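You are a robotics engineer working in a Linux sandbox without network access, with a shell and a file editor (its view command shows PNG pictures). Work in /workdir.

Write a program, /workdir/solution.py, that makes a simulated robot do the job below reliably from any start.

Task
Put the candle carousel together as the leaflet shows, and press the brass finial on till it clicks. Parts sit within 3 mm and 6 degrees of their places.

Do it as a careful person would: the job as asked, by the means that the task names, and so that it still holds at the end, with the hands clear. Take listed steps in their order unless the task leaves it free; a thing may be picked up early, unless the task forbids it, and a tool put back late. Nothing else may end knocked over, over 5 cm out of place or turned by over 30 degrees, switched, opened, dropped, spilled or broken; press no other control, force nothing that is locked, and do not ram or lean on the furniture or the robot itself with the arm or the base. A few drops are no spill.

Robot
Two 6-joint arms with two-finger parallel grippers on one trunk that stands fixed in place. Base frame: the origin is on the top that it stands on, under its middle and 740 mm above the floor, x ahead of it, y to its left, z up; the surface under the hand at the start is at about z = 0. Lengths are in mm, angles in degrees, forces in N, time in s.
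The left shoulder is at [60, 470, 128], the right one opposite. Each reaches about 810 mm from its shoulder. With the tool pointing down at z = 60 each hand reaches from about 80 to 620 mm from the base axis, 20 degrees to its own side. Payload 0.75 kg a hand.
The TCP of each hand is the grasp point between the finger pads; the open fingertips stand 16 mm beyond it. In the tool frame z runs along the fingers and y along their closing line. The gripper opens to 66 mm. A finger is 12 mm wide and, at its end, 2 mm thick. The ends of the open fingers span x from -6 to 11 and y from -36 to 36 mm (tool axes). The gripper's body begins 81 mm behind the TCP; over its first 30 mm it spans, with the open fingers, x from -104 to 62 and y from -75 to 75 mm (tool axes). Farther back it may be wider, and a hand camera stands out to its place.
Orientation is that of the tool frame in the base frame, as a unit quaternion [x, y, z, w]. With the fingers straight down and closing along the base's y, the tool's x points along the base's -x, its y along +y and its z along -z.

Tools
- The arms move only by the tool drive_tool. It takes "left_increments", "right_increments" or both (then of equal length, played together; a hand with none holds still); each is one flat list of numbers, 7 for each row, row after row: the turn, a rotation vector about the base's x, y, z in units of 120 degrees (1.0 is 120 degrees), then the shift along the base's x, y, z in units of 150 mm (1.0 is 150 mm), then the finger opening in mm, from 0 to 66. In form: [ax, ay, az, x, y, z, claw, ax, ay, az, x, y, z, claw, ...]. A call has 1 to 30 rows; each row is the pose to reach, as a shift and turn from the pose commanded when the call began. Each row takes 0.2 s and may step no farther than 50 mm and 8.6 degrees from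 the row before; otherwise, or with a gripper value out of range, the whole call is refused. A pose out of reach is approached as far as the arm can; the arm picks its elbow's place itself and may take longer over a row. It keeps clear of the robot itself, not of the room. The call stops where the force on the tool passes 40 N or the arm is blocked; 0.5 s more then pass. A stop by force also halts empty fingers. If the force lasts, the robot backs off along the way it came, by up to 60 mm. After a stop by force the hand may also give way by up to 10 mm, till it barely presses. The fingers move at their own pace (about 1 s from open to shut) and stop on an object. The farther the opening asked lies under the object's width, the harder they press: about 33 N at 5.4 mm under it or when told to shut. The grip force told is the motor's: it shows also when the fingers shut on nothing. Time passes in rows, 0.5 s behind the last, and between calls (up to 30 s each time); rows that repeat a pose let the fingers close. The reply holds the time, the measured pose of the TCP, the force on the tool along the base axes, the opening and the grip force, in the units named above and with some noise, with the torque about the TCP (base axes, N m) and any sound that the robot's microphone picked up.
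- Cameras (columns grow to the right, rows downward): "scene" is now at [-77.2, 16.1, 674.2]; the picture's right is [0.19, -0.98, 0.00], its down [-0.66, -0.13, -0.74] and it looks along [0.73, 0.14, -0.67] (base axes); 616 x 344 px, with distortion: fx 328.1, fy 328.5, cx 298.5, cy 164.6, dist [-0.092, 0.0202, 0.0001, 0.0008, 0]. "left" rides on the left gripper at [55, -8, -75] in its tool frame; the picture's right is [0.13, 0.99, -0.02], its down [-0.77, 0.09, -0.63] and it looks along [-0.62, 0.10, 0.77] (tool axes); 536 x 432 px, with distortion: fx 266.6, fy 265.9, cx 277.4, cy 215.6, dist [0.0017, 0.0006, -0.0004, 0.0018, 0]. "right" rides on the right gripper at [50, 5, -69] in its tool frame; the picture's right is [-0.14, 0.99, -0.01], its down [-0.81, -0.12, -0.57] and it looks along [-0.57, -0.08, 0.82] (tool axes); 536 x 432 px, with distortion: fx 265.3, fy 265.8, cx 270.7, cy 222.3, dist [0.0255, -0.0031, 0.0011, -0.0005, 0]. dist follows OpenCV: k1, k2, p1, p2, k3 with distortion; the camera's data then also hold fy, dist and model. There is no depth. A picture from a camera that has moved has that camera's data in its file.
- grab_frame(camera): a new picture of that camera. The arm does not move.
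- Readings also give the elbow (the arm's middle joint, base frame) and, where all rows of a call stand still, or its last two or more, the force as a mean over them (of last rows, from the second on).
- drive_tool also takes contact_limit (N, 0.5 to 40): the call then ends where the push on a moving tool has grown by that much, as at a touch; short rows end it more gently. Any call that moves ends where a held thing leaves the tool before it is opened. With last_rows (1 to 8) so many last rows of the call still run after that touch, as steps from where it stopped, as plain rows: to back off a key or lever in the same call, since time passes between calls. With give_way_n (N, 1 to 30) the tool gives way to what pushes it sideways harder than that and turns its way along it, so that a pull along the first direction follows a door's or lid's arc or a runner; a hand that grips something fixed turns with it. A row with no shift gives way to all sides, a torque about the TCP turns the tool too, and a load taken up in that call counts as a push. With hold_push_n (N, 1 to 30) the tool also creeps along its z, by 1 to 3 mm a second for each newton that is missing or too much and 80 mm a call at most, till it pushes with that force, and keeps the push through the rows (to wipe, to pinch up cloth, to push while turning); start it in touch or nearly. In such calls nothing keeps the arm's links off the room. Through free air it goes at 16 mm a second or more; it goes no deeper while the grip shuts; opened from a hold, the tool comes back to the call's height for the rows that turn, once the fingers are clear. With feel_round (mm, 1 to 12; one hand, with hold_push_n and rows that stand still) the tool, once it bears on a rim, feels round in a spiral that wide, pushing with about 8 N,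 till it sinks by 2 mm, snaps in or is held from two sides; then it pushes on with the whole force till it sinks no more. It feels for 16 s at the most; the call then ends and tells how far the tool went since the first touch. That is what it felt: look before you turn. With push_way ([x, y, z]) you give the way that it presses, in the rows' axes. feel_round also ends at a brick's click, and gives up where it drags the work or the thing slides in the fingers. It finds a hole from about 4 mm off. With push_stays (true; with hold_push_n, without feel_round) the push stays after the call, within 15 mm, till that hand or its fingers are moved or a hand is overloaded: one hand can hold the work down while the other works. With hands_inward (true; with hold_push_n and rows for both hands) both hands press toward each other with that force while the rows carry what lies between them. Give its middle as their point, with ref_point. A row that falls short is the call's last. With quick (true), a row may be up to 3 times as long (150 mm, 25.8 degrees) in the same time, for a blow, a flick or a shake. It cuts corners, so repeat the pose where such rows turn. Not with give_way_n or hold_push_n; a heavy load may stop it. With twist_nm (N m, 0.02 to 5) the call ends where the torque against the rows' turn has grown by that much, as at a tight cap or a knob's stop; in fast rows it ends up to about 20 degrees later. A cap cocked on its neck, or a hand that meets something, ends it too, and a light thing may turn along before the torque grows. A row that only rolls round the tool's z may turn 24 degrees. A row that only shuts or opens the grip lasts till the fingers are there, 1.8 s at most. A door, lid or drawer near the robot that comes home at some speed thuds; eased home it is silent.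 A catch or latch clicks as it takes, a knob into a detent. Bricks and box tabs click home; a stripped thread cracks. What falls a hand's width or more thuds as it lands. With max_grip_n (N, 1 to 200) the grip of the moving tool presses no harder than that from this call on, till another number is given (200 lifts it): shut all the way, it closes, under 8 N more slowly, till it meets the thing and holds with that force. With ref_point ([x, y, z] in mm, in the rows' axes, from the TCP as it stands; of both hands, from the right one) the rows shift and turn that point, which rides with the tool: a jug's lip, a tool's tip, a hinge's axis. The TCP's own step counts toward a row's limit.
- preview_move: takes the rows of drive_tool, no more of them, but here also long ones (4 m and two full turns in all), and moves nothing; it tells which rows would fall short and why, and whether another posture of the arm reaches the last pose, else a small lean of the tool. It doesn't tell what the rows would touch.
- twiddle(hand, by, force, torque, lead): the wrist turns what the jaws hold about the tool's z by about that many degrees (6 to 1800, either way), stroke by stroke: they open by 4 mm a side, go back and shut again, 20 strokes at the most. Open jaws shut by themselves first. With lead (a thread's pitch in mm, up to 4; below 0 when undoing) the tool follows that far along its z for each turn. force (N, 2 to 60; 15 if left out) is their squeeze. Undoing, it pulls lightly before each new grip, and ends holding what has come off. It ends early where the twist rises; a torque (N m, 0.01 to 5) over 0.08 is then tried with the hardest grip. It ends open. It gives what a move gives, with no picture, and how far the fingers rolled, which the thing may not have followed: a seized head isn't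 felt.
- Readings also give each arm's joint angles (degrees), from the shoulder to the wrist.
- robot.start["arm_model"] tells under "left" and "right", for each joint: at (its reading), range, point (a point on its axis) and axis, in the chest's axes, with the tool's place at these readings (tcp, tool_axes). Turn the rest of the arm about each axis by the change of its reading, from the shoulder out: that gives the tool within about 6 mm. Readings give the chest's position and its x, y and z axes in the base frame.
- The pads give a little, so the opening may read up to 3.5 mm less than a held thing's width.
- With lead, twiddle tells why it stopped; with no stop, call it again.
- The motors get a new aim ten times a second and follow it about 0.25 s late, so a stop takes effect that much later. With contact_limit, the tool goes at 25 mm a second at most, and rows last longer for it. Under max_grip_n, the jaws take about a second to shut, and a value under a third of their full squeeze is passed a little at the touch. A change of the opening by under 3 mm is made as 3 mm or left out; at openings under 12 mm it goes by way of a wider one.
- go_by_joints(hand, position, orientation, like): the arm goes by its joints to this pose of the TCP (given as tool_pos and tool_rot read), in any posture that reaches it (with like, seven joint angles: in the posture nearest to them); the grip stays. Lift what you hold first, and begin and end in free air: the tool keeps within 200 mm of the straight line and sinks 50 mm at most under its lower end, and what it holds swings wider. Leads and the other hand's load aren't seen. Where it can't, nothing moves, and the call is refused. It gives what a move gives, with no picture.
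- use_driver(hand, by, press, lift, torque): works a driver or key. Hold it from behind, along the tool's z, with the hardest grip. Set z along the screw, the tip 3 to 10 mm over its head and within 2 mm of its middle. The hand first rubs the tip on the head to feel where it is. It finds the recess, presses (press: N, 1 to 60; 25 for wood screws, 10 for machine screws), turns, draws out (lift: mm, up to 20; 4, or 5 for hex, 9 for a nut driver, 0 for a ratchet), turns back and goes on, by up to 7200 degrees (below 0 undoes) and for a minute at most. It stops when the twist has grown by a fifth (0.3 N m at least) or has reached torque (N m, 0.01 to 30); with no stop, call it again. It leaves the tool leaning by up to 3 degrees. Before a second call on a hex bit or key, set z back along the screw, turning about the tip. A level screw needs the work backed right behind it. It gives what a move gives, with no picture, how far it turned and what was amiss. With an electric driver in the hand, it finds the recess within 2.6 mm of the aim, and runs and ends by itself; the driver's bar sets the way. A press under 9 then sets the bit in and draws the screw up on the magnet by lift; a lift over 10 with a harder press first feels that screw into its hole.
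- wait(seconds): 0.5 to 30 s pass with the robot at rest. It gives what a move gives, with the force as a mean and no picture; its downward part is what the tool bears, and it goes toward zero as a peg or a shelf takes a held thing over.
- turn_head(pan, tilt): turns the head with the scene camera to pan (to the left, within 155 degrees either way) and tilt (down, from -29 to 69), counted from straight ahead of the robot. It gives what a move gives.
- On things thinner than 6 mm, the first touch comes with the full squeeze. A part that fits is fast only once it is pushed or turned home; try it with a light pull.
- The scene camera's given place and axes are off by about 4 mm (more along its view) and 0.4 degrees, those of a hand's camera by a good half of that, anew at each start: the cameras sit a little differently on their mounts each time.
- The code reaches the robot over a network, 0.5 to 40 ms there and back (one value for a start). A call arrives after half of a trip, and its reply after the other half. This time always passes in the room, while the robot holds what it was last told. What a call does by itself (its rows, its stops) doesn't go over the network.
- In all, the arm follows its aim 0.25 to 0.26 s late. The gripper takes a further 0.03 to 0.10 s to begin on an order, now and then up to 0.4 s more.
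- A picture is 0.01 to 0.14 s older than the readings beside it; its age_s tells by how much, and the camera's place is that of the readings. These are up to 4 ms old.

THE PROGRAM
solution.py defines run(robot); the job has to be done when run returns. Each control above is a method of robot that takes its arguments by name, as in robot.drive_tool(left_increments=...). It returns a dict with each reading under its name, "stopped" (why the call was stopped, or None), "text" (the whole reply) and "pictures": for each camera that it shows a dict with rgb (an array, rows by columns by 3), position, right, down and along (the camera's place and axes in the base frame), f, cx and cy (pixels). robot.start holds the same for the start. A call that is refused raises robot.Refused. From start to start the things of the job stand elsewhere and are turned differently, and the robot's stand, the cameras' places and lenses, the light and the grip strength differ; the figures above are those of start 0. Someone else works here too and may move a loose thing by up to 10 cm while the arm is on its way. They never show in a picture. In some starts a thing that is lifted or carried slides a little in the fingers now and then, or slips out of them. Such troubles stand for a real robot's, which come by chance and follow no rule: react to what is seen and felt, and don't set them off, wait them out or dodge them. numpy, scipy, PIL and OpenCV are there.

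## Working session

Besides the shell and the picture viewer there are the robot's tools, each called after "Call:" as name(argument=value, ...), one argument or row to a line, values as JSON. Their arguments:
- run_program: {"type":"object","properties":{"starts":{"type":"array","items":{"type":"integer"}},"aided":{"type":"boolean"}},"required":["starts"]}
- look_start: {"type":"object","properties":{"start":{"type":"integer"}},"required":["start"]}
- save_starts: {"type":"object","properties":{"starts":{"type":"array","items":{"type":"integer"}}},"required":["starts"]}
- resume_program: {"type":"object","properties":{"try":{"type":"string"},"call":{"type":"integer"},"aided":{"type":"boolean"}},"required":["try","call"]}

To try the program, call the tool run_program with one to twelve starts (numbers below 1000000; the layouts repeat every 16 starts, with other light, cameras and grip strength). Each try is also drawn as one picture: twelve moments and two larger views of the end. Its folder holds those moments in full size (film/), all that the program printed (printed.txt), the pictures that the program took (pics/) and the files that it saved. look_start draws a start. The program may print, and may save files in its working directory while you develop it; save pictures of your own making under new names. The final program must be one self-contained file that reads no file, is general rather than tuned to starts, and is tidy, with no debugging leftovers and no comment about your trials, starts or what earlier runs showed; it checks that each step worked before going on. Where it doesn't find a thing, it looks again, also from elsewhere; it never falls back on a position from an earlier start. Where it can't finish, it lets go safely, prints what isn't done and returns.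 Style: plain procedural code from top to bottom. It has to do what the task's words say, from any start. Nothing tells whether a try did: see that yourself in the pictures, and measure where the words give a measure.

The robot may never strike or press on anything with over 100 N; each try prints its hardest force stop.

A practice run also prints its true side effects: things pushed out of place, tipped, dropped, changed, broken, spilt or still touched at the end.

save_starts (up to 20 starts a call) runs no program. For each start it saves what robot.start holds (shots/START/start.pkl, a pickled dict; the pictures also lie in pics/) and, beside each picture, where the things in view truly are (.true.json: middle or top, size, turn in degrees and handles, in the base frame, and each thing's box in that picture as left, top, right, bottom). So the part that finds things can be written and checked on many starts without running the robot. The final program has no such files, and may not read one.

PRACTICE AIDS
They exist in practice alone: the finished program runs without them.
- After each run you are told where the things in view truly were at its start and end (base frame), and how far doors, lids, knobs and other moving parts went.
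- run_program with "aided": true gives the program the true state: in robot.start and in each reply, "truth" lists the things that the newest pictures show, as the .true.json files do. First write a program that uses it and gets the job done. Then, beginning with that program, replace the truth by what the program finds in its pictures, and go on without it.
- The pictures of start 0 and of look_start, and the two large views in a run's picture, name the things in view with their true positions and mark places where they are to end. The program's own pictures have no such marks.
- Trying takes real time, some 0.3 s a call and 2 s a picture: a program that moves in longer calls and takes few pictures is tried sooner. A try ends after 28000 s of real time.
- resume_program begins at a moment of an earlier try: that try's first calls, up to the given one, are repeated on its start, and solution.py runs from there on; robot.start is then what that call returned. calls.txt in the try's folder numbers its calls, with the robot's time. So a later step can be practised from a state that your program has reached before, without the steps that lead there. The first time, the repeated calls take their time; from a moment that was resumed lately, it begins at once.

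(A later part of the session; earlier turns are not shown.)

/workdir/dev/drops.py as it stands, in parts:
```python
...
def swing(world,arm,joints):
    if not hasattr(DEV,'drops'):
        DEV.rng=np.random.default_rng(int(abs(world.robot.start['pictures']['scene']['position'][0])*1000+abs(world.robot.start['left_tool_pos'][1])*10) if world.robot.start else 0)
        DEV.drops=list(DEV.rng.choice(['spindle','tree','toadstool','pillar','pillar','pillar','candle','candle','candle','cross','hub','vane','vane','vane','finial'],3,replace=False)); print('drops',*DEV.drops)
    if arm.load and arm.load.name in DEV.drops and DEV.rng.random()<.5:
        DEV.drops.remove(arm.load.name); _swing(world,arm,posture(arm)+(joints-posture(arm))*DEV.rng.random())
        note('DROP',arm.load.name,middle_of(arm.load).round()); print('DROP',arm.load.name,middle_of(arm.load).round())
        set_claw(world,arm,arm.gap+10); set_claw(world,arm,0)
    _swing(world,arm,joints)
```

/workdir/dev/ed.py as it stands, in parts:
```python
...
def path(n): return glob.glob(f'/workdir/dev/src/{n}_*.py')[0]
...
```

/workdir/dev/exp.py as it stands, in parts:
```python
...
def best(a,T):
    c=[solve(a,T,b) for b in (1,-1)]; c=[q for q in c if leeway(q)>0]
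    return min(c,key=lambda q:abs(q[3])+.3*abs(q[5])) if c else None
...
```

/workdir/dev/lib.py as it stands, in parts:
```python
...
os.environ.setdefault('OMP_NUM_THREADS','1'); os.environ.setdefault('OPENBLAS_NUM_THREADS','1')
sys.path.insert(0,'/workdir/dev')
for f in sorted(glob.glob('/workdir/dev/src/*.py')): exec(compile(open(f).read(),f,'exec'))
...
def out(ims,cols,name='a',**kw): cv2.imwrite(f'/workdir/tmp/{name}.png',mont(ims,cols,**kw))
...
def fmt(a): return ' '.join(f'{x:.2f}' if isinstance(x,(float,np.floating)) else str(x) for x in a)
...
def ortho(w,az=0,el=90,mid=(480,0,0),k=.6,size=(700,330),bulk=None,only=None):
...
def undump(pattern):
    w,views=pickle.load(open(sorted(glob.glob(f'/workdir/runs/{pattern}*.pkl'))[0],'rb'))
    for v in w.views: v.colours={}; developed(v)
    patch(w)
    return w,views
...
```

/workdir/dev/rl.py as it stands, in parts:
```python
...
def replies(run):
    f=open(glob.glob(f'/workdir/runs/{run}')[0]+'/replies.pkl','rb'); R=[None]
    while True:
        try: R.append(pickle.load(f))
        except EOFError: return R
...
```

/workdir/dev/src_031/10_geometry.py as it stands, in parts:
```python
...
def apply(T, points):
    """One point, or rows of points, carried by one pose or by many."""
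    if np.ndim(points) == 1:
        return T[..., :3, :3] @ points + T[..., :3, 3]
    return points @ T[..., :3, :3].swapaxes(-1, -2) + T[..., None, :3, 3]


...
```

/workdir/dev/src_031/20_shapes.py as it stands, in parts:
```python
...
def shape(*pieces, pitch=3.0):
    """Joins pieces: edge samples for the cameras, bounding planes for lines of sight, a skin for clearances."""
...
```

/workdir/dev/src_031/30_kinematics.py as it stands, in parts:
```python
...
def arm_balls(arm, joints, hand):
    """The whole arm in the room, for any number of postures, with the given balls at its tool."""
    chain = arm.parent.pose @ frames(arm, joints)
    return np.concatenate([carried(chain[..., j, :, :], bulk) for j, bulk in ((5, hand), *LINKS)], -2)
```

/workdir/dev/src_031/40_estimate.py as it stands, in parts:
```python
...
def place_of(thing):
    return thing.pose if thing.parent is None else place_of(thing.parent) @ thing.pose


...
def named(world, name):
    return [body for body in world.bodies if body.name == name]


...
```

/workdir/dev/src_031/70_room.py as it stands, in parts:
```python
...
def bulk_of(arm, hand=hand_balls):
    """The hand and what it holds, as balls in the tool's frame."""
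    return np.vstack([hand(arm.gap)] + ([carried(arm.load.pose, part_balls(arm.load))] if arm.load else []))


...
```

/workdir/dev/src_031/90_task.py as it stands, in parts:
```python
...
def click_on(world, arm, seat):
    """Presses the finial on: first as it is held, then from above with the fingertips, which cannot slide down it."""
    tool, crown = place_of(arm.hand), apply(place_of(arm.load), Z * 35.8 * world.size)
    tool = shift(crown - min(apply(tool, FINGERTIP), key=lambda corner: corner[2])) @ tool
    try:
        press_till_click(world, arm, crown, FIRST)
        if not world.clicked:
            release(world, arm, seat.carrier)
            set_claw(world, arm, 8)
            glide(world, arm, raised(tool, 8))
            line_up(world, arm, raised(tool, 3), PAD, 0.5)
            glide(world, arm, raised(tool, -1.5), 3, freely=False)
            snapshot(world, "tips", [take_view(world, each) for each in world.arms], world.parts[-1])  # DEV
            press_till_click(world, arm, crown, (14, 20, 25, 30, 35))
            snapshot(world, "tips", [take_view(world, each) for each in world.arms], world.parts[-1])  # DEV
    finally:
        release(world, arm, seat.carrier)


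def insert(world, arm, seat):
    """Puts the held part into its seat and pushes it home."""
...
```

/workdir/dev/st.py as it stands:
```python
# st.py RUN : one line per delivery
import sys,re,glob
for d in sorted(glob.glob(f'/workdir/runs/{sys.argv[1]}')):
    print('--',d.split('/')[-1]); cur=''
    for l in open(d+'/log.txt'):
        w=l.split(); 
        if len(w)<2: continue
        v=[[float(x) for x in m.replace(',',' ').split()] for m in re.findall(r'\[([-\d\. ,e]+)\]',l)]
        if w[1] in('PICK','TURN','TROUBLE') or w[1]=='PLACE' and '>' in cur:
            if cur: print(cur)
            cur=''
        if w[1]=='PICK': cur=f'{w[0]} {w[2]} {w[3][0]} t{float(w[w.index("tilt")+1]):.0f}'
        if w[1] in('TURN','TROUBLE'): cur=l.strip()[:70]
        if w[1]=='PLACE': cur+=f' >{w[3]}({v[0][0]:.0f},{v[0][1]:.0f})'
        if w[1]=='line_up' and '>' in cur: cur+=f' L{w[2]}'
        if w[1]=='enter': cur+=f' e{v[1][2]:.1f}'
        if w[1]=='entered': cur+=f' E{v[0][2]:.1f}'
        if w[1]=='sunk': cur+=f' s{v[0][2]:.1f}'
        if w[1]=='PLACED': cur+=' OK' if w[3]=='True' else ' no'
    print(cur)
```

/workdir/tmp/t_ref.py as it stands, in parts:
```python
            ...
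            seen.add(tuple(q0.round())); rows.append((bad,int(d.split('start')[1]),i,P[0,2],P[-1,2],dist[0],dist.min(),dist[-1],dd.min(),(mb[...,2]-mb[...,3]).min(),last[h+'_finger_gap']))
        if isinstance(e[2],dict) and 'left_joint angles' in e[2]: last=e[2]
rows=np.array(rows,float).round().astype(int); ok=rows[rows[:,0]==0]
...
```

Call:
run_program(
  starts=[176,168,171,188,165,163,164,170],
)

```text
start 176: the program ran to its end; ended at 1751 s after 1264 calls; force stops 0; side effects: none; picture: runs/031_start176/film.png
truly, at the start (base frame, mm): carousel base middle [446.0, 33.0, 20.0], turned 76.0 degrees; turned pillar middle [379.0, -348.0, 68.0], turned 94.0 degrees; little candle middle [439.0, -344.0, 40.0], turned 94.0 degrees; turned pillar middle [375.0, -293.0, 68.0], turned 94.0 degrees; little candle middle [435.0, -288.0, 40.0], turned 94.0 degrees; turned pillar middle [371.0, -237.0, 68.0], turned 94.0 degrees; little candle middle [431.0, -233.0, 40.0], turned 94.0 degrees; turned pillar middle [367.0, -182.0, 68.0], turned 94.0 degrees; little candle middle [427.0, -177.0, 40.0], turned -101.0 degrees; spindle turntable middle [553.0, -315.0, 77.0], turned 94.0 degrees; top cross middle [544.0, -195.0, 20.0], turned 94.0 degrees; little fir tree middle [462.0, 463.0, 32.0], turned 28.0 degrees; toadstool middle [418.0, 491.0, 24.0], turned 0.0 degrees; vane hub middle [638.0, 465.0, 7.0], turned -41.0 degrees; carousel vane middle [444.0, 209.0, 26.0], turned 177.0 degrees; carousel vane middle [447.0, 266.0, 26.0], turned 177.0 degrees
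truly, at the end (base frame, mm): carousel base middle [415.0, -1.0, 20.0], turned -32.0 degrees; turned pillar middle [475.0, 13.0, 71.0], turned -107.0 degrees; little candle middle [457.0, 67.0, 57.0], turned -135.0 degrees; turned pillar middle [355.0, -15.0, 71.0], turned -140.0 degrees; little candle middle [483.0, -43.0, 57.0], turned 59.0 degrees; turned pillar middle [401.0, 59.0, 71.0], turned -135.0 degrees; little candle middle [373.0, -69.0, 57.0], turned -123.0 degrees; turned pillar middle [429.0, -61.0, 71.0], turned 133.0 degrees; little candle middle [348.0, 41.0, 57.0], turned 165.0 degrees; spindle turntable middle [415.0, -1.0, 94.0], turned -66.0 degrees; top cross middle [414.0, -1.0, 123.0], turned 58.0 degrees; little fir tree middle [427.0, -27.0, 58.0], turned 52.0 degrees; toadstool middle [403.0, 25.0, 50.0], turned 12.0 degrees; vane hub middle [415.0, -1.0, 147.0], turned 179.0 degrees; carousel vane middle [445.0, -55.0, 155.0], turned -61.0 degrees; carousel vane middle [447.0, 51.0, 155.0], turned 59.0 degrees
The carousel is complete, with the finial pressed home.

start 168: the program ran to its end; ended at 1617 s after 1168 calls; force stops 0; side effects: none; picture: runs/031_start168/film.png
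truly, at the start (base frame, mm): carousel base middle [463.0, -82.0, 13.0], turned 76.0 degrees; turned pillar middle [328.0, -432.0, 61.0], turned 83.0 degrees; little candle middle [388.0, -439.0, 33.0], turned 83.0 degrees; turned pillar middle [335.0, -377.0, 61.0], turned 83.0 degrees; little candle middle [395.0, -384.0, 33.0], turned 83.0 degrees; turned pillar middle [341.0, -321.0, 61.0], turned 83.0 degrees; little candle middle [401.0, -328.0, 33.0], turned 83.0 degrees; turned pillar middle [348.0, -266.0, 61.0], turned 83.0 degrees; little candle middle [408.0, -273.0, 33.0], turned 83.0 degrees; spindle turntable middle [506.0, -433.0, 70.0], turned 83.0 degrees; top cross middle [520.0, -312.0, 13.0], turned 83.0 degrees; little fir tree middle [488.0, 394.0, 25.0], turned 163.0 degrees; toadstool middle [409.0, 385.0, 17.0], turned -129.0 degrees; vane hub middle [620.0, 381.0, 0.0], turned -40.0 degrees; carousel vane middle [445.0, 123.0, 19.0], turned 177.0 degrees; carousel vane middle [449.0, 181.0, 19.0], turned 177.0 degrees
truly, at the end (base frame, mm): carousel base middle [409.0, -25.0, 13.0], turned -30.0 degrees; turned pillar middle [469.0, -8.0, 64.0], turned -94.0 degrees; little candle middle [479.0, -64.0, 50.0], turned 78.0 degrees; turned pillar middle [425.0, -84.0, 64.0], turned -130.0 degrees; little candle middle [449.0, 45.0, 50.0], turned -38.0 degrees; turned pillar middle [393.0, 35.0, 64.0], turned 115.0 degrees; little candle middle [369.0, -94.0, 50.0], turned -17.0 degrees; turned pillar middle [349.0, -41.0, 64.0], turned -121.0 degrees; little candle middle [340.0, 15.0, 50.0], turned -95.0 degrees; spindle turntable middle [409.0, -24.0, 87.0], turned -70.0 degrees; top cross middle [409.0, -25.0, 116.0], turned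 -30.0 degrees; little fir tree middle [419.0, -51.0, 51.0], turned 76.0 degrees; toadstool middle [400.0, 3.0, 43.0], turned -86.0 degrees; vane hub middle [409.0, -24.0, 140.0], turned 3.0 degrees; carousel vane middle [437.0, 31.0, 148.0], turned 63.0 degrees; carousel vane middle [348.0, -28.0, 148.0], turned -177.0 degrees
Looking again, as the vane is not where it was put.
The carousel is complete, with the finial pressed home.

start 171: the program ran to its end; ended at 1576 s after 1165 calls; force stops 0; side effects: none; picture: runs/031_start171/film.png
truly, at the start (base frame, mm): carousel base middle [448.0, 32.0, 12.0], turned 85.0 degrees; turned pillar middle [364.0, -327.0, 64.0], turned 87.0 degrees; little candle middle [429.0, -330.0, 34.0], turned 87.0 degrees; turned pillar middle [367.0, -267.0, 64.0], turned 87.0 degrees; little candle middle [432.0, -271.0, 34.0], turned 87.0 degrees; turned pillar middle [371.0, -207.0, 64.0], turned 87.0 degrees; little candle middle [436.0, -211.0, 34.0], turned 87.0 degrees; turned pillar middle [374.0, -147.0, 64.0], turned 103.0 degrees; little candle middle [414.0, -140.0, 34.0], turned -76.0 degrees; spindle turntable middle [555.0, -316.0, 74.0], turned 87.0 degrees; top cross middle [562.0, -186.0, 12.0], turned 87.0 degrees; little fir tree middle [429.0, 404.0, 17.0], turned 132.0 degrees; toadstool middle [623.0, 500.0, 17.0], turned -115.0 degrees; vane hub middle [486.0, 497.0, -2.0], turned 78.0 degrees; carousel vane middle [435.0, 227.0, 19.0], turned 178.0 degrees; carousel vane middle [451.0, 283.0, 19.0], turned 177.0 degrees
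truly, at the end (base frame, mm): carousel base middle [427.0, 13.0, 12.0], turned -17.0 degrees; turned pillar middle [486.0, 44.0, 67.0], turned -93.0 degrees; little candle middle [510.0, -12.0, 52.0], turned 73.0 degrees; turned pillar middle [368.0, -19.0, 67.0], turned -141.0 degrees; little candle middle [402.0, -70.0, 52.0], turned -17.0 degrees; turned pillar middle [396.0, 71.0, 67.0], turned -160.0 degrees; little candle middle [452.0, 95.0, 52.0], turned -18.0 degrees; turned pillar middle [459.0, -46.0, 67.0], turned -46.0 degrees; little candle middle [345.0, 38.0, 52.0], turned -145.0 degrees; spindle turntable middle [427.0, 13.0, 92.0], turned 123.0 degrees; top cross middle [427.0, 13.0, 123.0], turned 163.0 degrees; little fir tree middle [444.0, -13.0, 53.0], turned 145.0 degrees; toadstool middle [410.0, 38.0, 45.0], turned 57.0 degrees; vane hub middle [427.0, 13.0, 149.0], turned 62.0 degrees; carousel vane middle [361.0, 10.0, 158.0], turned -178.0 degrees; carousel vane middle [458.0, 71.0, 158.0], turned 62.0 degrees
The carousel is complete, with the finial pressed home.

start 188: the program ran to its end; ended at 1743 s after 1205 calls; force stops 0; side effects: none; picture: runs/031_start188/film.png
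truly, at the start (base frame, mm): carousel base middle [437.0, 17.0, 14.0], turned 99.0 degrees; turned pillar middle [422.0, -344.0, 64.0], turned 91.0 degrees; little candle middle [485.0, -343.0, 35.0], turned 91.0 degrees; turned pillar middle [421.0, -286.0, 64.0], turned 91.0 degrees; little candle middle [484.0, -285.0, 35.0], turned 91.0 degrees; turned pillar middle [420.0, -228.0, 64.0], turned 91.0 degrees; little candle middle [483.0, -227.0, 35.0], turned 91.0 degrees; turned pillar middle [420.0, -169.0, 64.0], turned -151.0 degrees; little candle middle [483.0, -168.0, 35.0], turned 108.0 degrees; spindle turntable middle [606.0, -320.0, 74.0], turned 91.0 degrees; top cross middle [604.0, -194.0, 14.0], turned 91.0 degrees; little fir tree middle [412.0, 490.0, 26.0], turned 42.0 degrees; toadstool middle [337.0, 463.0, 18.0], turned 147.0 degrees; vane hub middle [501.0, 507.0, 0.0], turned -8.0 degrees; carousel vane middle [643.0, 157.0, 0.0], turned 1.0 degrees; carousel vane middle [436.0, 277.0, 20.0], turned -117.0 degrees
truly, at the end (base frame, mm): carousel base middle [427.0, 9.0, 14.0], turned -165.0 degrees; turned pillar middle [459.0, 65.0, 67.0], turned 112.0 degrees; little candle middle [347.0, -13.0, 53.0], turned 91.0 degrees; turned pillar middle [395.0, -47.0, 67.0], turned 95.0 degrees; little candle middle [449.0, -71.0, 52.0], turned 175.0 degrees; turned pillar middle [371.0, 41.0, 67.0], turned -76.0 degrees; little candle middle [404.0, 89.0, 52.0], turned -20.0 degrees; turned pillar middle [483.0, -23.0, 67.0], turned 115.0 degrees; little candle middle [507.0, 31.0, 52.0], turned -85.0 degrees; spindle turntable middle [427.0, 9.0, 91.0], turned 137.0 degrees; top cross middle [427.0, 9.0, 122.0], turned -165.0 degrees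; little fir tree middle [449.0, -12.0, 54.0], turned 18.0 degrees; toadstool middle [405.0, 29.0, 45.0], turned 11.0 degrees; vane hub middle [427.0, 9.0, 147.0], turned -117.0 degrees; carousel vane middle [456.0, 66.0, 155.0], turned 63.0 degrees; carousel vane middle [491.0, 12.0, 155.0], turned 3.0 degrees
Looking again, as the vane is not where it was put.
Looking again, as the vane is not where it was.
The carousel is complete, with the finial pressed home.

start 165: the program ran to its end; ended at 1519 s after 1095 calls; force stops 0; side effects: none; picture: runs/031_start165/film.png
truly, at the start (base frame, mm): carousel base middle [416.0, -99.0, 18.0], turned 84.0 degrees; turned pillar middle [326.0, -457.0, 70.0], turned 86.0 degrees; little candle middle [392.0, -462.0, 40.0], turned 86.0 degrees; turned pillar middle [331.0, -397.0, 70.0], turned 86.0 degrees; little candle middle [396.0, -401.0, 40.0], turned 86.0 degrees; turned pillar middle [335.0, -336.0, 70.0], turned 86.0 degrees; little candle middle [400.0, -341.0, 40.0], turned 86.0 degrees; turned pillar middle [339.0, -276.0, 70.0], turned 48.0 degrees; little candle middle [385.0, -274.0, 40.0], turned -90.0 degrees; spindle turntable middle [519.0, -449.0, 81.0], turned 86.0 degrees; top cross middle [529.0, -318.0, 18.0], turned 86.0 degrees; little fir tree middle [471.0, 231.0, 39.0], turned -5.0 degrees; toadstool middle [447.0, 354.0, 23.0], turned -176.0 degrees; vane hub middle [574.0, 353.0, 4.0], turned -64.0 degrees; carousel vane middle [419.0, 66.0, 25.0], turned 173.0 degrees; carousel vane middle [426.0, 128.0, 25.0], turned 174.0 degrees
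truly, at the end (base frame, mm): carousel base middle [404.0, -92.0, 18.0], turned 48.0 degrees; turned pillar middle [472.0, -89.0, 73.0], turned 91.0 degrees; little candle middle [340.0, -34.0, 58.0], turned -45.0 degrees; turned pillar middle [337.0, -96.0, 73.0], turned 155.0 degrees; little candle middle [463.0, -27.0, 58.0], turned 153.0 degrees; turned pillar middle [401.0, -25.0, 73.0], turned -171.0 degrees; little candle middle [469.0, -151.0, 58.0], turned 84.0 degrees; turned pillar middle [408.0, -159.0, 73.0], turned -88.0 degrees; little candle middle [346.0, -156.0, 58.0], turned -71.0 degrees; spindle turntable middle [404.0, -92.0, 99.0], turned 2.0 degrees; top cross middle [404.0, -92.0, 130.0], turned -42.0 degrees; little fir tree middle [435.0, -91.0, 59.0], turned -4.0 degrees; toadstool middle [373.0, -94.0, 51.0], turned 43.0 degrees; vane hub middle [404.0, -92.0, 156.0], turned -124.0 degrees; carousel vane middle [441.0, -37.0, 165.0], turned 56.0 degrees; carousel vane middle [434.0, -152.0, 165.0], turned -63.0 degrees
The carousel is complete, with the finial pressed home.

start 163: the program ran to its end; ended at 1668 s after 1192 calls; force stops 0; side effects: none; picture: runs/031_start163/film.png
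truly, at the start (base frame, mm): carousel base middle [442.0, -65.0, 15.0], turned 75.0 degrees; turned pillar middle [324.0, -430.0, 67.0], turned 83.0 degrees; little candle middle [390.0, -437.0, 37.0], turned 83.0 degrees; turned pillar middle [331.0, -369.0, 67.0], turned 83.0 degrees; little candle middle [397.0, -376.0, 37.0], turned 83.0 degrees; turned pillar middle [338.0, -308.0, 67.0], turned 83.0 degrees; little candle middle [404.0, -315.0, 37.0], turned 83.0 degrees; turned pillar middle [345.0, -247.0, 67.0], turned -177.0 degrees; little candle middle [391.0, -255.0, 37.0], turned 119.0 degrees; spindle turntable middle [520.0, -430.0, 78.0], turned 83.0 degrees; top cross middle [535.0, -297.0, 15.0], turned 83.0 degrees; little fir tree middle [580.0, 291.0, 36.0], turned -41.0 degrees; toadstool middle [417.0, 312.0, 28.0], turned -68.0 degrees; vane hub middle [512.0, 401.0, 0.0], turned -139.0 degrees; carousel vane middle [426.0, 112.0, 22.0], turned -32.0 degrees; carousel vane middle [439.0, 174.0, 21.0], turned 169.0 degrees
truly, at the end (base frame, mm): carousel base middle [419.0, -53.0, 15.0], turned 41.0 degrees; turned pillar middle [423.0, 15.0, 70.0], turned -36.0 degrees; little candle middle [485.0, 6.0, 55.0], turned -93.0 degrees; turned pillar middle [487.0, -57.0, 70.0], turned -69.0 degrees; little candle middle [360.0, 14.0, 55.0], turned -172.0 degrees; turned pillar middle [351.0, -48.0, 70.0], turned 139.0 degrees; little candle middle [477.0, -119.0, 55.0], turned 43.0 degrees; turned pillar middle [415.0, -121.0, 70.0], turned 49.0 degrees; little candle middle [353.0, -111.0, 55.0], turned -91.0 degrees; spindle turntable middle [419.0, -53.0, 96.0], turned 179.0 degrees; top cross middle [419.0, -52.0, 128.0], turned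 -49.0 degrees; little fir tree middle [450.0, -53.0, 57.0], turned 131.0 degrees; toadstool middle [388.0, -52.0, 48.0], turned 165.0 degrees; vane hub middle [419.0, -53.0, 155.0], turned -1.0 degrees; carousel vane middle [386.0, 7.0, 164.0], turned 119.0 degrees; carousel vane middle [451.0, -112.0, 164.0], turned -61.0 degrees
Looking again, as the vane is not where it was put.
The carousel is complete, with the finial pressed home.

start 164: the program ran to its end; ended at 1945 s after 1355 calls; force stops 0; side effects: none; picture: runs/031_start164/film.png
truly, at the start (base frame, mm): carousel base middle [469.0, -103.0, 21.0], turned 76.0 degrees; turned pillar middle [361.0, -460.0, 72.0], turned 87.0 degrees; little candle middle [425.0, -463.0, 42.0], turned 87.0 degrees; turned pillar middle [364.0, -400.0, 72.0], turned 87.0 degrees; little candle middle [428.0, -404.0, 42.0], turned 87.0 degrees; turned pillar middle [367.0, -340.0, 72.0], turned 87.0 degrees; little candle middle [432.0, -344.0, 42.0], turned 87.0 degrees; turned pillar middle [370.0, -281.0, 72.0], turned 87.0 degrees; little candle middle [435.0, -284.0, 42.0], turned 87.0 degrees; spindle turntable middle [551.0, -448.0, 82.0], turned 87.0 degrees; top cross middle [558.0, -319.0, 21.0], turned 87.0 degrees; little fir tree middle [437.0, 377.0, 34.0], turned -142.0 degrees; toadstool middle [375.0, 377.0, 25.0], turned -137.0 degrees; vane hub middle [528.0, 365.0, 7.0], turned -75.0 degrees; carousel vane middle [508.0, 59.0, 27.0], turned 19.0 degrees; carousel vane middle [455.0, 134.0, 27.0], turned -178.0 degrees
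truly, at the end (base frame, mm): carousel base middle [416.0, -91.0, 21.0], turned 19.0 degrees; turned pillar middle [357.0, -62.0, 75.0], turned -53.0 degrees; little candle middle [498.0, -62.0, 60.0], turned 13.0 degrees; turned pillar middle [446.0, -31.0, 75.0], turned -179.0 degrees; little candle middle [389.0, -10.0, 60.0], turned 43.0 degrees; turned pillar middle [476.0, -119.0, 75.0], turned -56.0 degrees; little candle middle [445.0, -171.0, 60.0], turned 25.0 degrees; turned pillar middle [388.0, -150.0, 75.0], turned -43.0 degrees; little candle middle [336.0, -118.0, 60.0], turned 89.0 degrees; spindle turntable middle [416.0, -91.0, 100.0], turned -22.0 degrees; top cross middle [416.0, -90.0, 131.0], turned -161.0 degrees; little fir tree middle [445.0, -102.0, 61.0], turned -43.0 degrees; toadstool middle [388.0, -79.0, 53.0], turned 50.0 degrees; vane hub middle [416.0, -91.0, 157.0], turned -120.0 degrees; carousel vane middle [383.0, -34.0, 165.0], turned 120.0 degrees; carousel vane middle [482.0, -91.0, 165.0], turned 0.0 degrees
Looking again, as the candle was not found.
Looking again, as the vane is not where it was put.
Looking again, as an arm touched something.
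The carousel is complete, with the finial pressed home.

start 170: the program ran to its end; ended at 1606 s after 1165 calls; force stops 0; side effects: none; picture: runs/031_start170/film.png
truly, at the start (base frame, mm): carousel base middle [528.0, -101.0, 17.0], turned 82.0 degrees; turned pillar middle [423.0, -437.0, 66.0], turned 88.0 degrees; little candle middle [484.0, -439.0, 38.0], turned 88.0 degrees; turned pillar middle [425.0, -380.0, 66.0], turned 88.0 degrees; little candle middle [486.0, -382.0, 38.0], turned 88.0 degrees; turned pillar middle [427.0, -323.0, 66.0], turned 88.0 degrees; little candle middle [488.0, -325.0, 38.0], turned 88.0 degrees; turned pillar middle [429.0, -266.0, 66.0], turned 42.0 degrees; little candle middle [490.0, -269.0, 38.0], turned 29.0 degrees; spindle turntable middle [603.0, -422.0, 76.0], turned 88.0 degrees; top cross middle [607.0, -299.0, 17.0], turned 88.0 degrees; little fir tree middle [609.0, 373.0, 30.0], turned -115.0 degrees; toadstool middle [488.0, 380.0, 21.0], turned -123.0 degrees; vane hub middle [681.0, 397.0, 4.0], turned 172.0 degrees; carousel vane middle [520.0, 74.0, 8.0], turned 11.0 degrees; carousel vane middle [471.0, 179.0, 23.0], turned 179.0 degrees
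truly, at the end (base frame, mm): carousel base middle [451.0, -59.0, 17.0], turned -21.0 degrees; turned pillar middle [394.0, -85.0, 69.0], turned 29.0 degrees; little candle middle [481.0, 17.0, 55.0], turned -97.0 degrees; turned pillar middle [426.0, -2.0, 69.0], turned -83.0 degrees; little candle middle [376.0, -30.0, 55.0], turned 57.0 degrees; turned pillar middle [477.0, -117.0, 69.0], turned -31.0 degrees; little candle middle [422.0, -135.0, 55.0], turned 109.0 degrees; turned pillar middle [509.0, -34.0, 69.0], turned -131.0 degrees; little candle middle [527.0, -89.0, 55.0], turned 6.0 degrees; spindle turntable middle [451.0, -59.0, 93.0], turned 110.0 degrees; top cross middle [451.0, -59.0, 122.0], turned 158.0 degrees; little fir tree middle [462.0, -86.0, 56.0], turned 119.0 degrees; toadstool middle [441.0, -32.0, 48.0], turned -83.0 degrees; vane hub middle [451.0, -59.0, 147.0], turned -177.0 degrees; carousel vane middle [417.0, -7.0, 155.0], turned 123.0 degrees; carousel vane middle [389.0, -63.0, 155.0], turned -177.0 degrees
The carousel is complete, with the finial pressed home.
```

```bash
cd /workdir; for r in runs/031_*; do echo $r $(grep -h "PICK finial" $r/log.txt | tail -1 | grep -o "tilt [0-9]*") $(grep -h "pressed\|heard" $r/log.txt | sed 's/\[ */[/g; s/  */ /g; s/^#[0-9]* //' | tr '\n' ' ') $(grep -h "settled" $r/log.txt | tail -1); done | cut -c1-420; grep -n "TROUBLE\|leant" runs/031_*/log.txt | cut -c1-260; python3 dev/st.py '031_start164' | tail -24
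```

```text
runs/031_start163 tilt 60 pressed 14 [-6.94 5.47 14.53] F [2.1, -4.1, 15.0] 7.80 text ['heard: snap'] pressed 20 [-6.54 6.27 13.23] F [2.2, -1.2, 18.5] 8.10 #1190 settled 0.09
runs/031_start164 tilt 48 pressed 14 [-3.85 6.09 13.78] F [-0.4, 0.7, 10.8] 7.70 pressed 20 [-4.15 5.88 11.56] F [-0.4, 0.6, 15.6] 7.70 text ['heard: snap'] pressed 25 [-5.06 5.59 10.67] F [2.8, -6.4, 22.3] 7.90 #1353 settled 0.22
runs/031_start165 tilt 48 pressed 14 [-4.72 6.11 14.65] F [0.8, -1.8, 12.7] 9.00 text ['heard: snap'] pressed 20 [-4.49 5.73 12.64] F [2.2, -3.4, 19.8] 9.60 #1093 settled -0.08
runs/031_start168 tilt 54 text ['heard: snap'] pressed 14 [1.89 8.32 14.4 ] F [-2.1, 1.3, 13.2] 9.20 #1166 settled 0.40
runs/031_start170 tilt 60 text ['heard: snap'] pressed 14 [-1.39 11.6 8.49] F [-2.2, 0.6, 12.5] 7.80 #1163 settled 0.01
runs/031_start171 tilt 54 pressed 14 [-6.02 3.61 14.68] F [2.6, -4.0, 15.2] 8.30 pressed 20 [-5.81 4.41 13.9 ] F [3.6, -6.2, 20.9] 8.70 text ['heard: snap'] pressed 25 [-6.69 4.32 13.09] F [1.9, -4.0, 22.2] 9.20 #1163 settled 0.24
runs/031_start176 tilt 48 pressed 14 [-2.54 4.16 11.72] F [0.4, 0.8, 9.4] 7.00 pressed 20 [-2.34 4.37 11.61] F [3.8, -4.8, 17.7] 7.20 text ['heard: snap'] pressed 25 [-2.24 4.57 10.9 ] F [4.3, -6.6, 20.6] 7.50 #1262 settled 0.08
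runs/031_start188 tilt 66 text ['heard: snap'] pressed 14 [-8.99 2.66 12.41] F [0.8, -2.5, 16.2] 8.70 #1203 settled 0.28
runs/031_start163/log.txt:1182:#679 TROUBLE the vane is not where it was put
runs/031_start164/log.txt:1029:#598 TROUBLE the candle was not found
runs/031_start164/log.txt:1657:#867 TROUBLE the vane is not where it was put
runs/031_start164/log.txt:2467:#1234   text ['the left wrist leant on something, up to 5 N']
runs/031_start164/log.txt:2468:#1234 TROUBLE an arm touched something
runs/031_start168/log.txt:1228:#766 TROUBLE the vane is not where it was put
runs/031_start188/log.txt:2005:#1045 TROUBLE the vane is not where it was put
runs/031_start188/log.txt:2167:#1093 TROUBLE the vane is not where it was
#439 pillar r t36 >base(355,-60) L4 e-3.4 E-3.3 s0.0 OK
#476 candle r t12 >base(333,-117) L13 e-1.5 e-4.7 E-4.9 s0.6 OK
#524 candle r t18 >base(442,-170) L1 e-1.4 e-5.1 E-5.2 s0.3 OK
#558 candle r t0 >base(386,-8) L4 e-1.7 e-2.9 e-4.2 E-4.6 s-0.2 OK
#598 TROUBLE the candle was not found
#657 candle r t12 >base(495,-61) L13 e-2.0 e-6.0 E-6.0 s2.9 s2.9 s0.6 OK
#727 cross r t0 >base(414,-89) L1 e-2.4 e-8.4 E-8.3 L9 e-5.9 E-5.9 L13 e-6.0 E-6.1 s0.4 OK
#796 hub l t42 >spindle(415,-88) L13 e-2.3 e-6.8 E-6.7 s0.5 OK
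#843 vane l t79 >table(451,382)
#867 TROUBLE the vane is not where it was put
#879 vane l t36 >hub(399,-80) L7 e-3.5 E-3.6 s0.2 OK
#917 TURN hub 36.24 [0. 0.] 4.98 [('right', array([ 58.,  33.,  53., -
#932 vane l t30 >hub(405,-73) L13 e-0.2 e-0.2 L13 e-5.3 E-6.3 s0.7 OK
#999 TURN hub 68.29 [ 0. -0.] 4.97 [('right', array([ 57.,  24.,  66.,
#1014 vane l t30 >hub(406,-74) L13 e-4.3 E-4.5 s-0.1 OK
#1061 TURN hub 68.71 [0. 0.] 4.98 [('right', array([ 56.,  23.,  68., 
#1076 vane l t36 >hub(407,-74) L9 e-3.8 E-3.7 s0.1 OK
#1119 TURN hub 72.08 [0. 0.] 4.99 [('right', array([54., 25., 65., -5.
#1135 vane l t30 >hub(407,-74) L13 e-7.7 E-7.7 s0.3 OK
#1181 TURN hub 70.21 [0. 0.] 4.98 [('right', array([54., 21., 71., -6.
#1194 vane l t15 >table(322,392) no
#1216 vane l t42 >hub(405,-74)
#1234 TROUBLE an arm touched something >hub(405,-75) L13 e-3.9 E-4.6 s0.2 OK
#1284 finial l t48 >spindle(414,-89) L5 e-6.3 E-6.2 L8 OK
```

```bash
cd /workdir && sed -i 's/press_till_click(world, arm, crown, FIRST)/press_till_click(world, arm, crown, (8, 14, 20))/' dev/src/90_task.py; python3 dev/lg.py 031_start164 1216 1240 'spin |track tree|track toad|track spindle|track vane|still|settle|track candle|track hub' 170 | head -40; cat dev/src/70_room.py; grep -h "leant" runs/02[3-9]*/log.txt runs/03*/log.txt -H | cut -c1-140
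```

```text
#1216 twin vane 10.88 14.77
#1216 PLACED vane False
#1216 === step 50 t 1762.40 real 2627 cpu 511 size 99.39 seated 18 unknown []
#1216 PICK vane left [320. 393. 13.] 8.05 [ -50. 25. 122. 45. 82. -117.] tilt 42.00 [13.29 -1.77 9.41] 37.33 4.57 32.00
#1218 swing left [-50. 5. 116. 45. 100. -99.] err [-0. -0.04 0.07 -0.11 -0.27 -0.11]
#1220 glide left [ -0. 0. -56.] err [-0.12 -0.43 0.74] F [0.7, 0.0, 2.6]
#1222 glide left [ 0. 0. -34.] err [ 0.23 -0.29 0.11] F [0.0, -1.1, 2.2]
#1223 twin vane 14.77 17.81
#1224 glide left [ -0. 1. -43.] err [ 0.71 0.17 -0.02] F [0.8, -1.9, 2.3]
#1225 twin vane 17.81 13.13
#1226 glide left [ 1. 1. -8.] err [-0.23 -0.44 0.22] F [-2.0, 1.0, 1.7]
#1226 line_up 0 [ 0.22 0.44 -1.23]
#1227 gap 10.80 11.33
#1228 glide left [ 0. 0. 22.] err [ 0.74 0.11 -0.05] F [-1.5, 0.5, -4.1]
#1229 glide left [ 0. -0. 105.] err [ 0.86 -0.13 -0.42] F [0.3, 0.2, -4.1]
#1229 === step 51 t 1781.60 real 2644 cpu 513 size 99.39 seated 18 unknown []
#1230 twin vane 13.13 13.66
#1230 PLACE vane hub [405. -74. 166.] 2.32 [-56. 31. 62. -4. 46. 5.] 12.06 32.00
#1232 swing right [ 33. 0. 94. 24. 62. -10.] err [ 0.16 0.14 -0.31 -0.4 0.21 0.21]
#1234 text ['the left wrist leant on something, up to 5 N']
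#1234 TROUBLE an arm touched something
#1234 === step 52 t 1789.80 real 2654 cpu 515 size 99.38 seated 18 unknown []
#1235 swing left [ 0. -29. 108. 0. 81. 0.] err [ 0.07 0.18 -0.14 -0.05 -0.07 -0.11]
#1236 swing right [ 0. -29. 108. 0. 81. 0.] err [ 0.06 0.36 -0.53 0.29 0.31 0.02]
#1237 swing right [ 0. -29. 108. 0. 81. 0.] err [ 0.1 0.09 -0.3 -0.34 0.38 0.29]
#1239 swing right [ 24. 16. 82. 14. 71. -85.] err [-0.03 -0.05 0.04 -0.16 -0.01 0.35]
#1240 track base True 0.76 217 [-0.8 0.39 0. -0. 0. -0.27]
#1240 track pillar tray False 0.26 148 [0. 0. 0. 0. 0. 0.]
# ---------------------------------------------------------------- keeping clear of things

ROOMY = 32  # the clearance that quick moves need
LEAFLET_BERTH = 1.06  # the elbows pass close by the leaflet's corners, so it counts as this much larger
FIST = np.array([(0, 0, -20, 45), (0, 35, -85, 45), (0, -35, -85, 45), (-65, 0, -120, 50), (0, 0, -160, 45)])


class Trouble(Exception):
    """A step did not go as planned."""


def partner(world, arm):
    return world.arms[arm is world.arms[0]]


def thinned(points, pitch):
    return points[np.unique((points / pitch).round() @ [1, 1e3, 1e6], return_index=True)[1]]


def part_balls(part):
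    return np.insert(thinned(part.shape.skin, 10), 3, 1, 1)


def bulk_of(arm, hand=hand_balls):
    """The hand and what it holds, as balls in the tool's frame."""
    return np.vstack([hand(arm.gap)] + ([carried(arm.load.pose, part_balls(arm.load))] if arm.load else []))


def fist_of(arm):
    """The same in a few balls, to keep the arms apart."""
    return np.vstack([FIST] + ([carried(arm.load.pose, some(part_balls(arm.load), 24))] if arm.load else []))


def surroundings(world, but=(), floor=0):
    """The things that stand about; unknown ones may reach up to the floor. Postures of the other arm go into room.company."""
    skipped = [*but, *(arm.load for arm in world.arms)]
    points = np.vstack([-1000 * Z] + [apply(place_of(body), body.shape.skin * (LEAFLET_BERTH if body.name == "leaflet" else 1))
                                      for body in world.bodies if body.known and body not in skipped])
    fine, coarse = (cKDTree(cloud, 48, balanced_tree=False) for cloud in (points, thinned(points, 7)))
    return Record(world=world, fine=fine, coarse=coarse, floor=floor, company=[])


def gaps(room, bulk, enough):
    """How far each ball is from the table and the things on it."""
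    radii = bulk[..., 3]
    distances = bulk[..., 2] - place_of(room.world.table)[2, 3] - room.floor * (bulk[..., 0] > 220)
    for small, large, tree in ((0, 6, room.fine), (6, 14, room.coarse), (14, 50, room.coarse)):
        group = (radii > small) & (radii <= large)
        distances[group] = np.minimum(distances[group], tree.query(bulk[group][:, :3], distance_upper_bound=large + enough)[0])
    return np.minimum(distances - radii, enough)


def clearance(room, arm, joints, bulk):
    """How far an arm is from everything, up to ROOMY, for any number of postures."""
    result, valid = np.full(joints.shape[:-1], -99.0), np.isfinite(joints).all(-1)
    result[valid] = gaps(room, arm_balls(arm, joints[valid], bulk), ROOMY).min(-1)
    ours, other = arm_balls(arm, joints[valid], fist_of(arm))[:, :, None], partner(room.world, arm)
    for stance in room.company:
        theirs = arm_balls(other, stance, fist_of(other))
        apart = norm(ours[..., :3] - theirs[:, :3], axis=-1) - ours[..., 3] - theirs[:, 3]
        result[valid] = np.minimum(result[valid], apart.min((1, 2)) - 15)
    return result


def bend_of(joints):
    return 1 if joints[4] > 0 else -1


def way_out(room, arm, joints, bulk):
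    """The best straight way from a posture into the open: where it ends, and its tightest spot."""
    tool, lengths = tool_at(arm, joints), np.arange(7, 170, 7)
    back, home = -tool[:3, 2], unit((SHOULDERS[arm.name] - tool[:3, 3]) * [1, 1, 0])
    ways = unit([Z, Z + back, back, back * [1, 1, 0.3], 2 * Z + home, Z + home])
    paths = joints_for(arm, shift(ways[:, None] * lengths[:, None]) @ tool, bend_of(joints))
    smooth = abs(np.diff(paths, axis=1, prepend=np.broadcast_to(joints, (len(ways), 1, 6)))).max(2) < 15
    paths[~(smooth & (leeway(paths) > min(0, leeway(joints) - 1)))] = np.nan
    free = clearance(room, arm, paths, bulk)
    tightest = np.minimum.accumulate(free, axis=1)
    merits = 25 * np.tanh(tightest / 6) + np.minimum(tightest, 14) + 0.6 * free - 0.03 * lengths
    best = np.unravel_index(merits.argmax(), merits.shape)
    return Record(joints=paths[best], tightest=tightest[best], free=free[best])


def route(room, arm, start, goal, bulk):
    """Postures to pass on the way from one posture to another, by the least detour that is free; loads stay over the table."""
    def tightest(a, b):
        return clearance(room, arm, np.linspace(a, b, int(abs(b - a) @ [0.5, 0.5, 0.4, 0.15, 0.2, 0.1]) + 2), bulk).min()

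    def detour(height):
        stops = start + (goal - start) * np.sort(np.clip(random.uniform(-0.5, 1.5, (random.integers(1, 3), 6)), 0, 1), 0)
        stops[:, 1:3] -= random.uniform((0.2, -0.7), (1, 0.7), (len(stops), 2)) * height
        return np.vstack([start, np.clip(stops, LOWEST + 3, HIGHEST - 3), goal])

    def length(way):
        points = tool_at(arm, way)[:, :3, 3]
        overhang = np.maximum(0, 70 - room_on_table(room.world, points)).sum() if arm.load else 0
        return norm(np.diff(points, axis=0), axis=1).sum() + 3 * overhang + 30 * len(way)

    random, wanted = room.world.random, min(tightest(start, start), tightest(goal, goal)) - 3
    best, stops = tightest(start, goal), [goal]
    for way in sorted(map(detour, np.geomspace(5, 60, 130)), key=length):
        if best < wanted and leeway(way[1:-1]).min() > -6 and (free := min(map(tightest, way, way[1:]))) > best:
            best, stops = free, way[1:]
    if best < min(12, wanted):
        raise Trouble(f"the {arm.name} arm has no free way")
    return stops


runs/023_start127/log.txt:#171   text ['the left forearm leant on something, up to 4 N']
runs/023_start127/log.txt:#172   text ['the left forearm leant on something, up to 4 N']
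runs/023_start127/log.txt:#173   text ['the left forearm leant on something, up to 6 N']
runs/023_start127/log.txt:#174   text ['the left forearm leant on something, up to 5 N']
runs/023_start127/log.txt:#175   text ['the left forearm leant on something, up to 5 N']
runs/023_start127/log.txt:#176   text ['the left forearm leant on something, up to 6 N']
runs/023_start127/log.txt:#177   text ['the left forearm leant on something, up to 11 N']
runs/023_start127/log.txt:#178   text ['the left forearm leant on something, up to 18 N']
runs/023_start127/log.txt:#179   text ['the left forearm leant on something, up to 17 N']
runs/023_start127/log.txt:#180   text ['the left forearm leant on something, up to 4 N']
runs/023_start127/log.txt:#183   text ['the left forearm leant on something, up to 5 N']
runs/023_start127/log.txt:#184   text ['the left forearm leant on something, up to 4 N']
runs/023_start127/log.txt:#185   text ['the left forearm leant on something, up to 4 N']
runs/023_start127/log.txt:#186   text ['the left forearm leant on something, up to 4 N']
runs/023_start127/log.txt:#187   text ['the left forearm leant on something, up to 4 N']
runs/023_start127/log.txt:#188   text ['the left forearm leant on something, up to 6 N']
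runs/023_start127/log.txt:#189   text ['the left forearm leant on something, up to 6 N']
runs/023_start127/log.txt:#190   text ['the left forearm leant on something, up to 6 N']
runs/023_start127/log.txt:#191   text ['the left forearm leant on something, up to 5 N']
runs/023_start127/log.txt:#192   text ['the left forearm leant on something, up to 7 N']
runs/023_start127/log.txt:#193   text ['the left forearm leant on something, up to 7 N']
runs/023_start127/log.txt:#194   text ['the left forearm leant on something, up to 7 N']
runs/023_start127/log.txt:#195   text ['the left forearm leant on something, up to 7 N']
runs/023_start127/log.txt:#196   text ['the left forearm leant on something, up to 7 N']
runs/023_start127/log.txt:#197   text ['the left forearm leant on something, up to 13 N']
runs/023_start127/log.txt:#198   text ['the left forearm leant on something, up to 16 N']
runs/023_start127/log.txt:#199   text ['the left forearm leant on something, up to 15 N']
runs/023_start127/log.txt:#204   text ['the left forearm leant on something, up to 10 N']
runs/023_start127/log.txt:#205   text ['the left forearm leant on something, up to 15 N']
runs/023_start127/log.txt:#206   text ['the left forearm leant on something, up to 12 N']
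runs/029_start129/log.txt:#740   text ['the right forearm leant on something, up to 5 N']
runs/029_start132/log.txt:#397   text ['the right forearm leant on something, up to 6 N']
runs/029_start132/log.txt:#398   text ['the right forearm leant on something, up to 5 N']
runs/031_start164/log.txt:#1234   text ['the left wrist leant on something, up to 5 N']
```

```bash
cd /workdir && cat > tmp/t32.py <<'E'
import sys; sys.path.insert(0,'/workdir/dev')
from lib import *
from rl import replies
w,_=undump('031_start164/world_1234_trouble'); R=replies('031_start164'); a=w.arms[0]
J=lambda i:np.delete(R[i][2]['left_joint angles'],2)*a.signs+a.offsets
for i in (1229,1232,1234): print(i,R[i][0],R[i][2]['t'],J(i).round(),R[i][2]['left_tool_pos'])
q0,q1=J(1232),J(1234); P=np.linspace(q0,q1,15); hand=bulk_of(a); nh=len(hand)
lf=named(w,'leaflet')[0]; print(place_of(lf), apply(place_of(lf),lf.shape.corners)[8:16].round())
for q in P:
    B=arm_balls(a,q,hand); best=[]
    for b in w.bodies:
        if b.known and b is not a.load:
            d=cKDTree(apply(place_of(b),b.shape.skin)).query(B[:,:3])[0]-B[:,3]; best.append((d.min(),b.name,d.argmin()-nh,B[d.argmin()].round()))
    print(q.round(),fmt(min(best,key=lambda x:x[0])))
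B=np.vstack([arm_balls(a,q,hand) for q in P[[0,3]]])
out([ortho(w,0,90,(300,200,0),.8,(600,500),B),ortho(w,180,0,(300,200,200),.8,(600,500),B)],2)
E
python3 tmp/t32.py; sed -n 1,30p dev/src/30_kinematics.py
```

```text
1229 drive_tool 1781.6 [ -49.    7.  117.   45.   97. -101.] [322.2, 378.7, 157.1]
1232 go_by_joints 1786.2 [ -49.    7.  117.   45.   97. -101.] [322.3, 378.7, 157.2]
1234 go_by_joints 1789.8 [-56.  22.  70.  -4.  47.   5.] [385.0, -25.8, 220.6]
[[  0.98   0.2    0.   292.2 ]
 [ -0.2    0.98   0.   -82.28]
 [  0.    -0.     1.    -0.83]
 [  0.     0.     0.     1.  ]] [[ 246. -288.   -1.]
 [ 249. -289.    1.]
 [ 334.  125.    1.]
 [ 331.  125.   -1.]
 [ 100. -258.  257.]
 [ 103. -259.  259.]
 [ 188.  155.  259.]
 [ 185.  155.  257.]]
[ -49.    7.  117.   45.   97. -101.] 43.60 leaflet 47 [251. 204. 236.  26.]
[-50.   8. 113.  42.  94. -93.] 41.10 leaflet 47 [257. 192. 244.  26.]
[-50.   9. 110.  38.  90. -85.] 42.44 leaflet 47 [262. 179. 254.  26.]
[-51.  10. 107.  35.  87. -78.] 45.65 leaflet 46 [246. 192. 279.  26.]
[-51.  11. 103.  31.  83. -70.] 47.71 leaflet 46 [250. 181. 287.  26.]
[-52.  12. 100.  28.  79. -63.] 52.25 leaflet 46 [254. 171. 296.  26.]
[-52.  13.  97.  24.  76. -55.] 48.70 leaflet -5 [279. 184. 147.   1.]
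[-53.  15.  93.  20.  72. -48.] 37.73 leaflet -5 [282. 165. 154.   1.]
[-53.  16.  90.  17.  69. -40.] 37.09 leaflet -5 [286. 146. 161.   1.]
[-53.  17.  86.  13.  65. -33.] 44.30 leaflet -43 [295. 148. 161.   1.]
[-54.  18.  83.  10.  61. -25.] 54.99 leaflet -54 [306. 136. 163.   1.]
[-54.  19.  80.   6.  58. -17.] 64.67 candle -69 [379.  49. 129.   1.]
[-55.  20.  76.   3.  54. -10.] 53.38 vane -36 [390.  15. 166.   1.]
[-55.  21.  73.  -1.  51.  -2.] 49.90 vane -64 [390. -15. 181.   1.]
[-56.  22.  70.  -4.  47.   5.] 36.27 hub -69 [388. -43. 191.   1.]
# ---------------------------------------------------------------- the arms' kinematics

SHOULDERS = {"left": np.array([60.0, 470, 128]), "right": np.array([60.0, -470, 128])}
UPPER_ARM, FOREARM, HAND = np.array([59.55, 0, 300]), 300.0, 199.8
JOINTS = ((0 * Z, Z), (0 * Z, Y), (UPPER_ARM, Y), (FOREARM * Z, Z), (0 * Z, Y), (HAND * Z, Z))
LOWEST, HIGHEST = np.array([-110, -70, 27, -163, -93, -163]), np.array([110, 64, 160, 163, 115, 163])


def frames(arm, joints):
    """The frames behind the six joints; the last one is the tool's. Takes any number of postures."""
    joints = np.asarray(joints, float)
    T, chain = shift(SHOULDERS[arm.name]), []
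    for j, (reach, axis) in enumerate(JOINTS):
        T = T @ shift(reach) @ turn(axis, joints[..., j])
        chain.append(T)
    return np.stack(chain, -3)


def solve(arm, tool, bend=1):
    """Joint angles for tool poses, with the wrist bent to the given side; NaN where out of reach."""
    R = tool[..., :3, :3]
    x, y, z = np.moveaxis(tool[..., :3, 3] - R[..., 2] * HAND - SHOULDERS[arm.name], -1, 0)
    upper, crank = norm(UPPER_ARM), np.arctan2(UPPER_ARM[0], UPPER_ARM[2])
    cosine = (x * x + y * y + z * z - upper ** 2 - FOREARM ** 2) / (2 * upper * FOREARM)
    elbow = np.arccos(np.where(abs(cosine) <= 1, cosine, np.nan))
    lean = np.arctan2(np.hypot(x, y), z) - np.arctan2(FOREARM * np.sin(elbow), upper + FOREARM * cosine)
    joints = np.stack([np.arctan2(y, x), lean - crank, elbow + crank, 0 * x, 0 * x, 0 * x], -1) / DEG
    M = frames(arm, joints)[..., 2, :3, :3].swapaxes(-1, -2) @ R
    joints[..., 3] = np.arctan2(bend * M[..., 1, 2], bend * M[..., 0, 2]) / DEG
    joints[..., 4] = bend * np.arccos(np.clip(M[..., 2, 2], -1, 1)) / DEG
```

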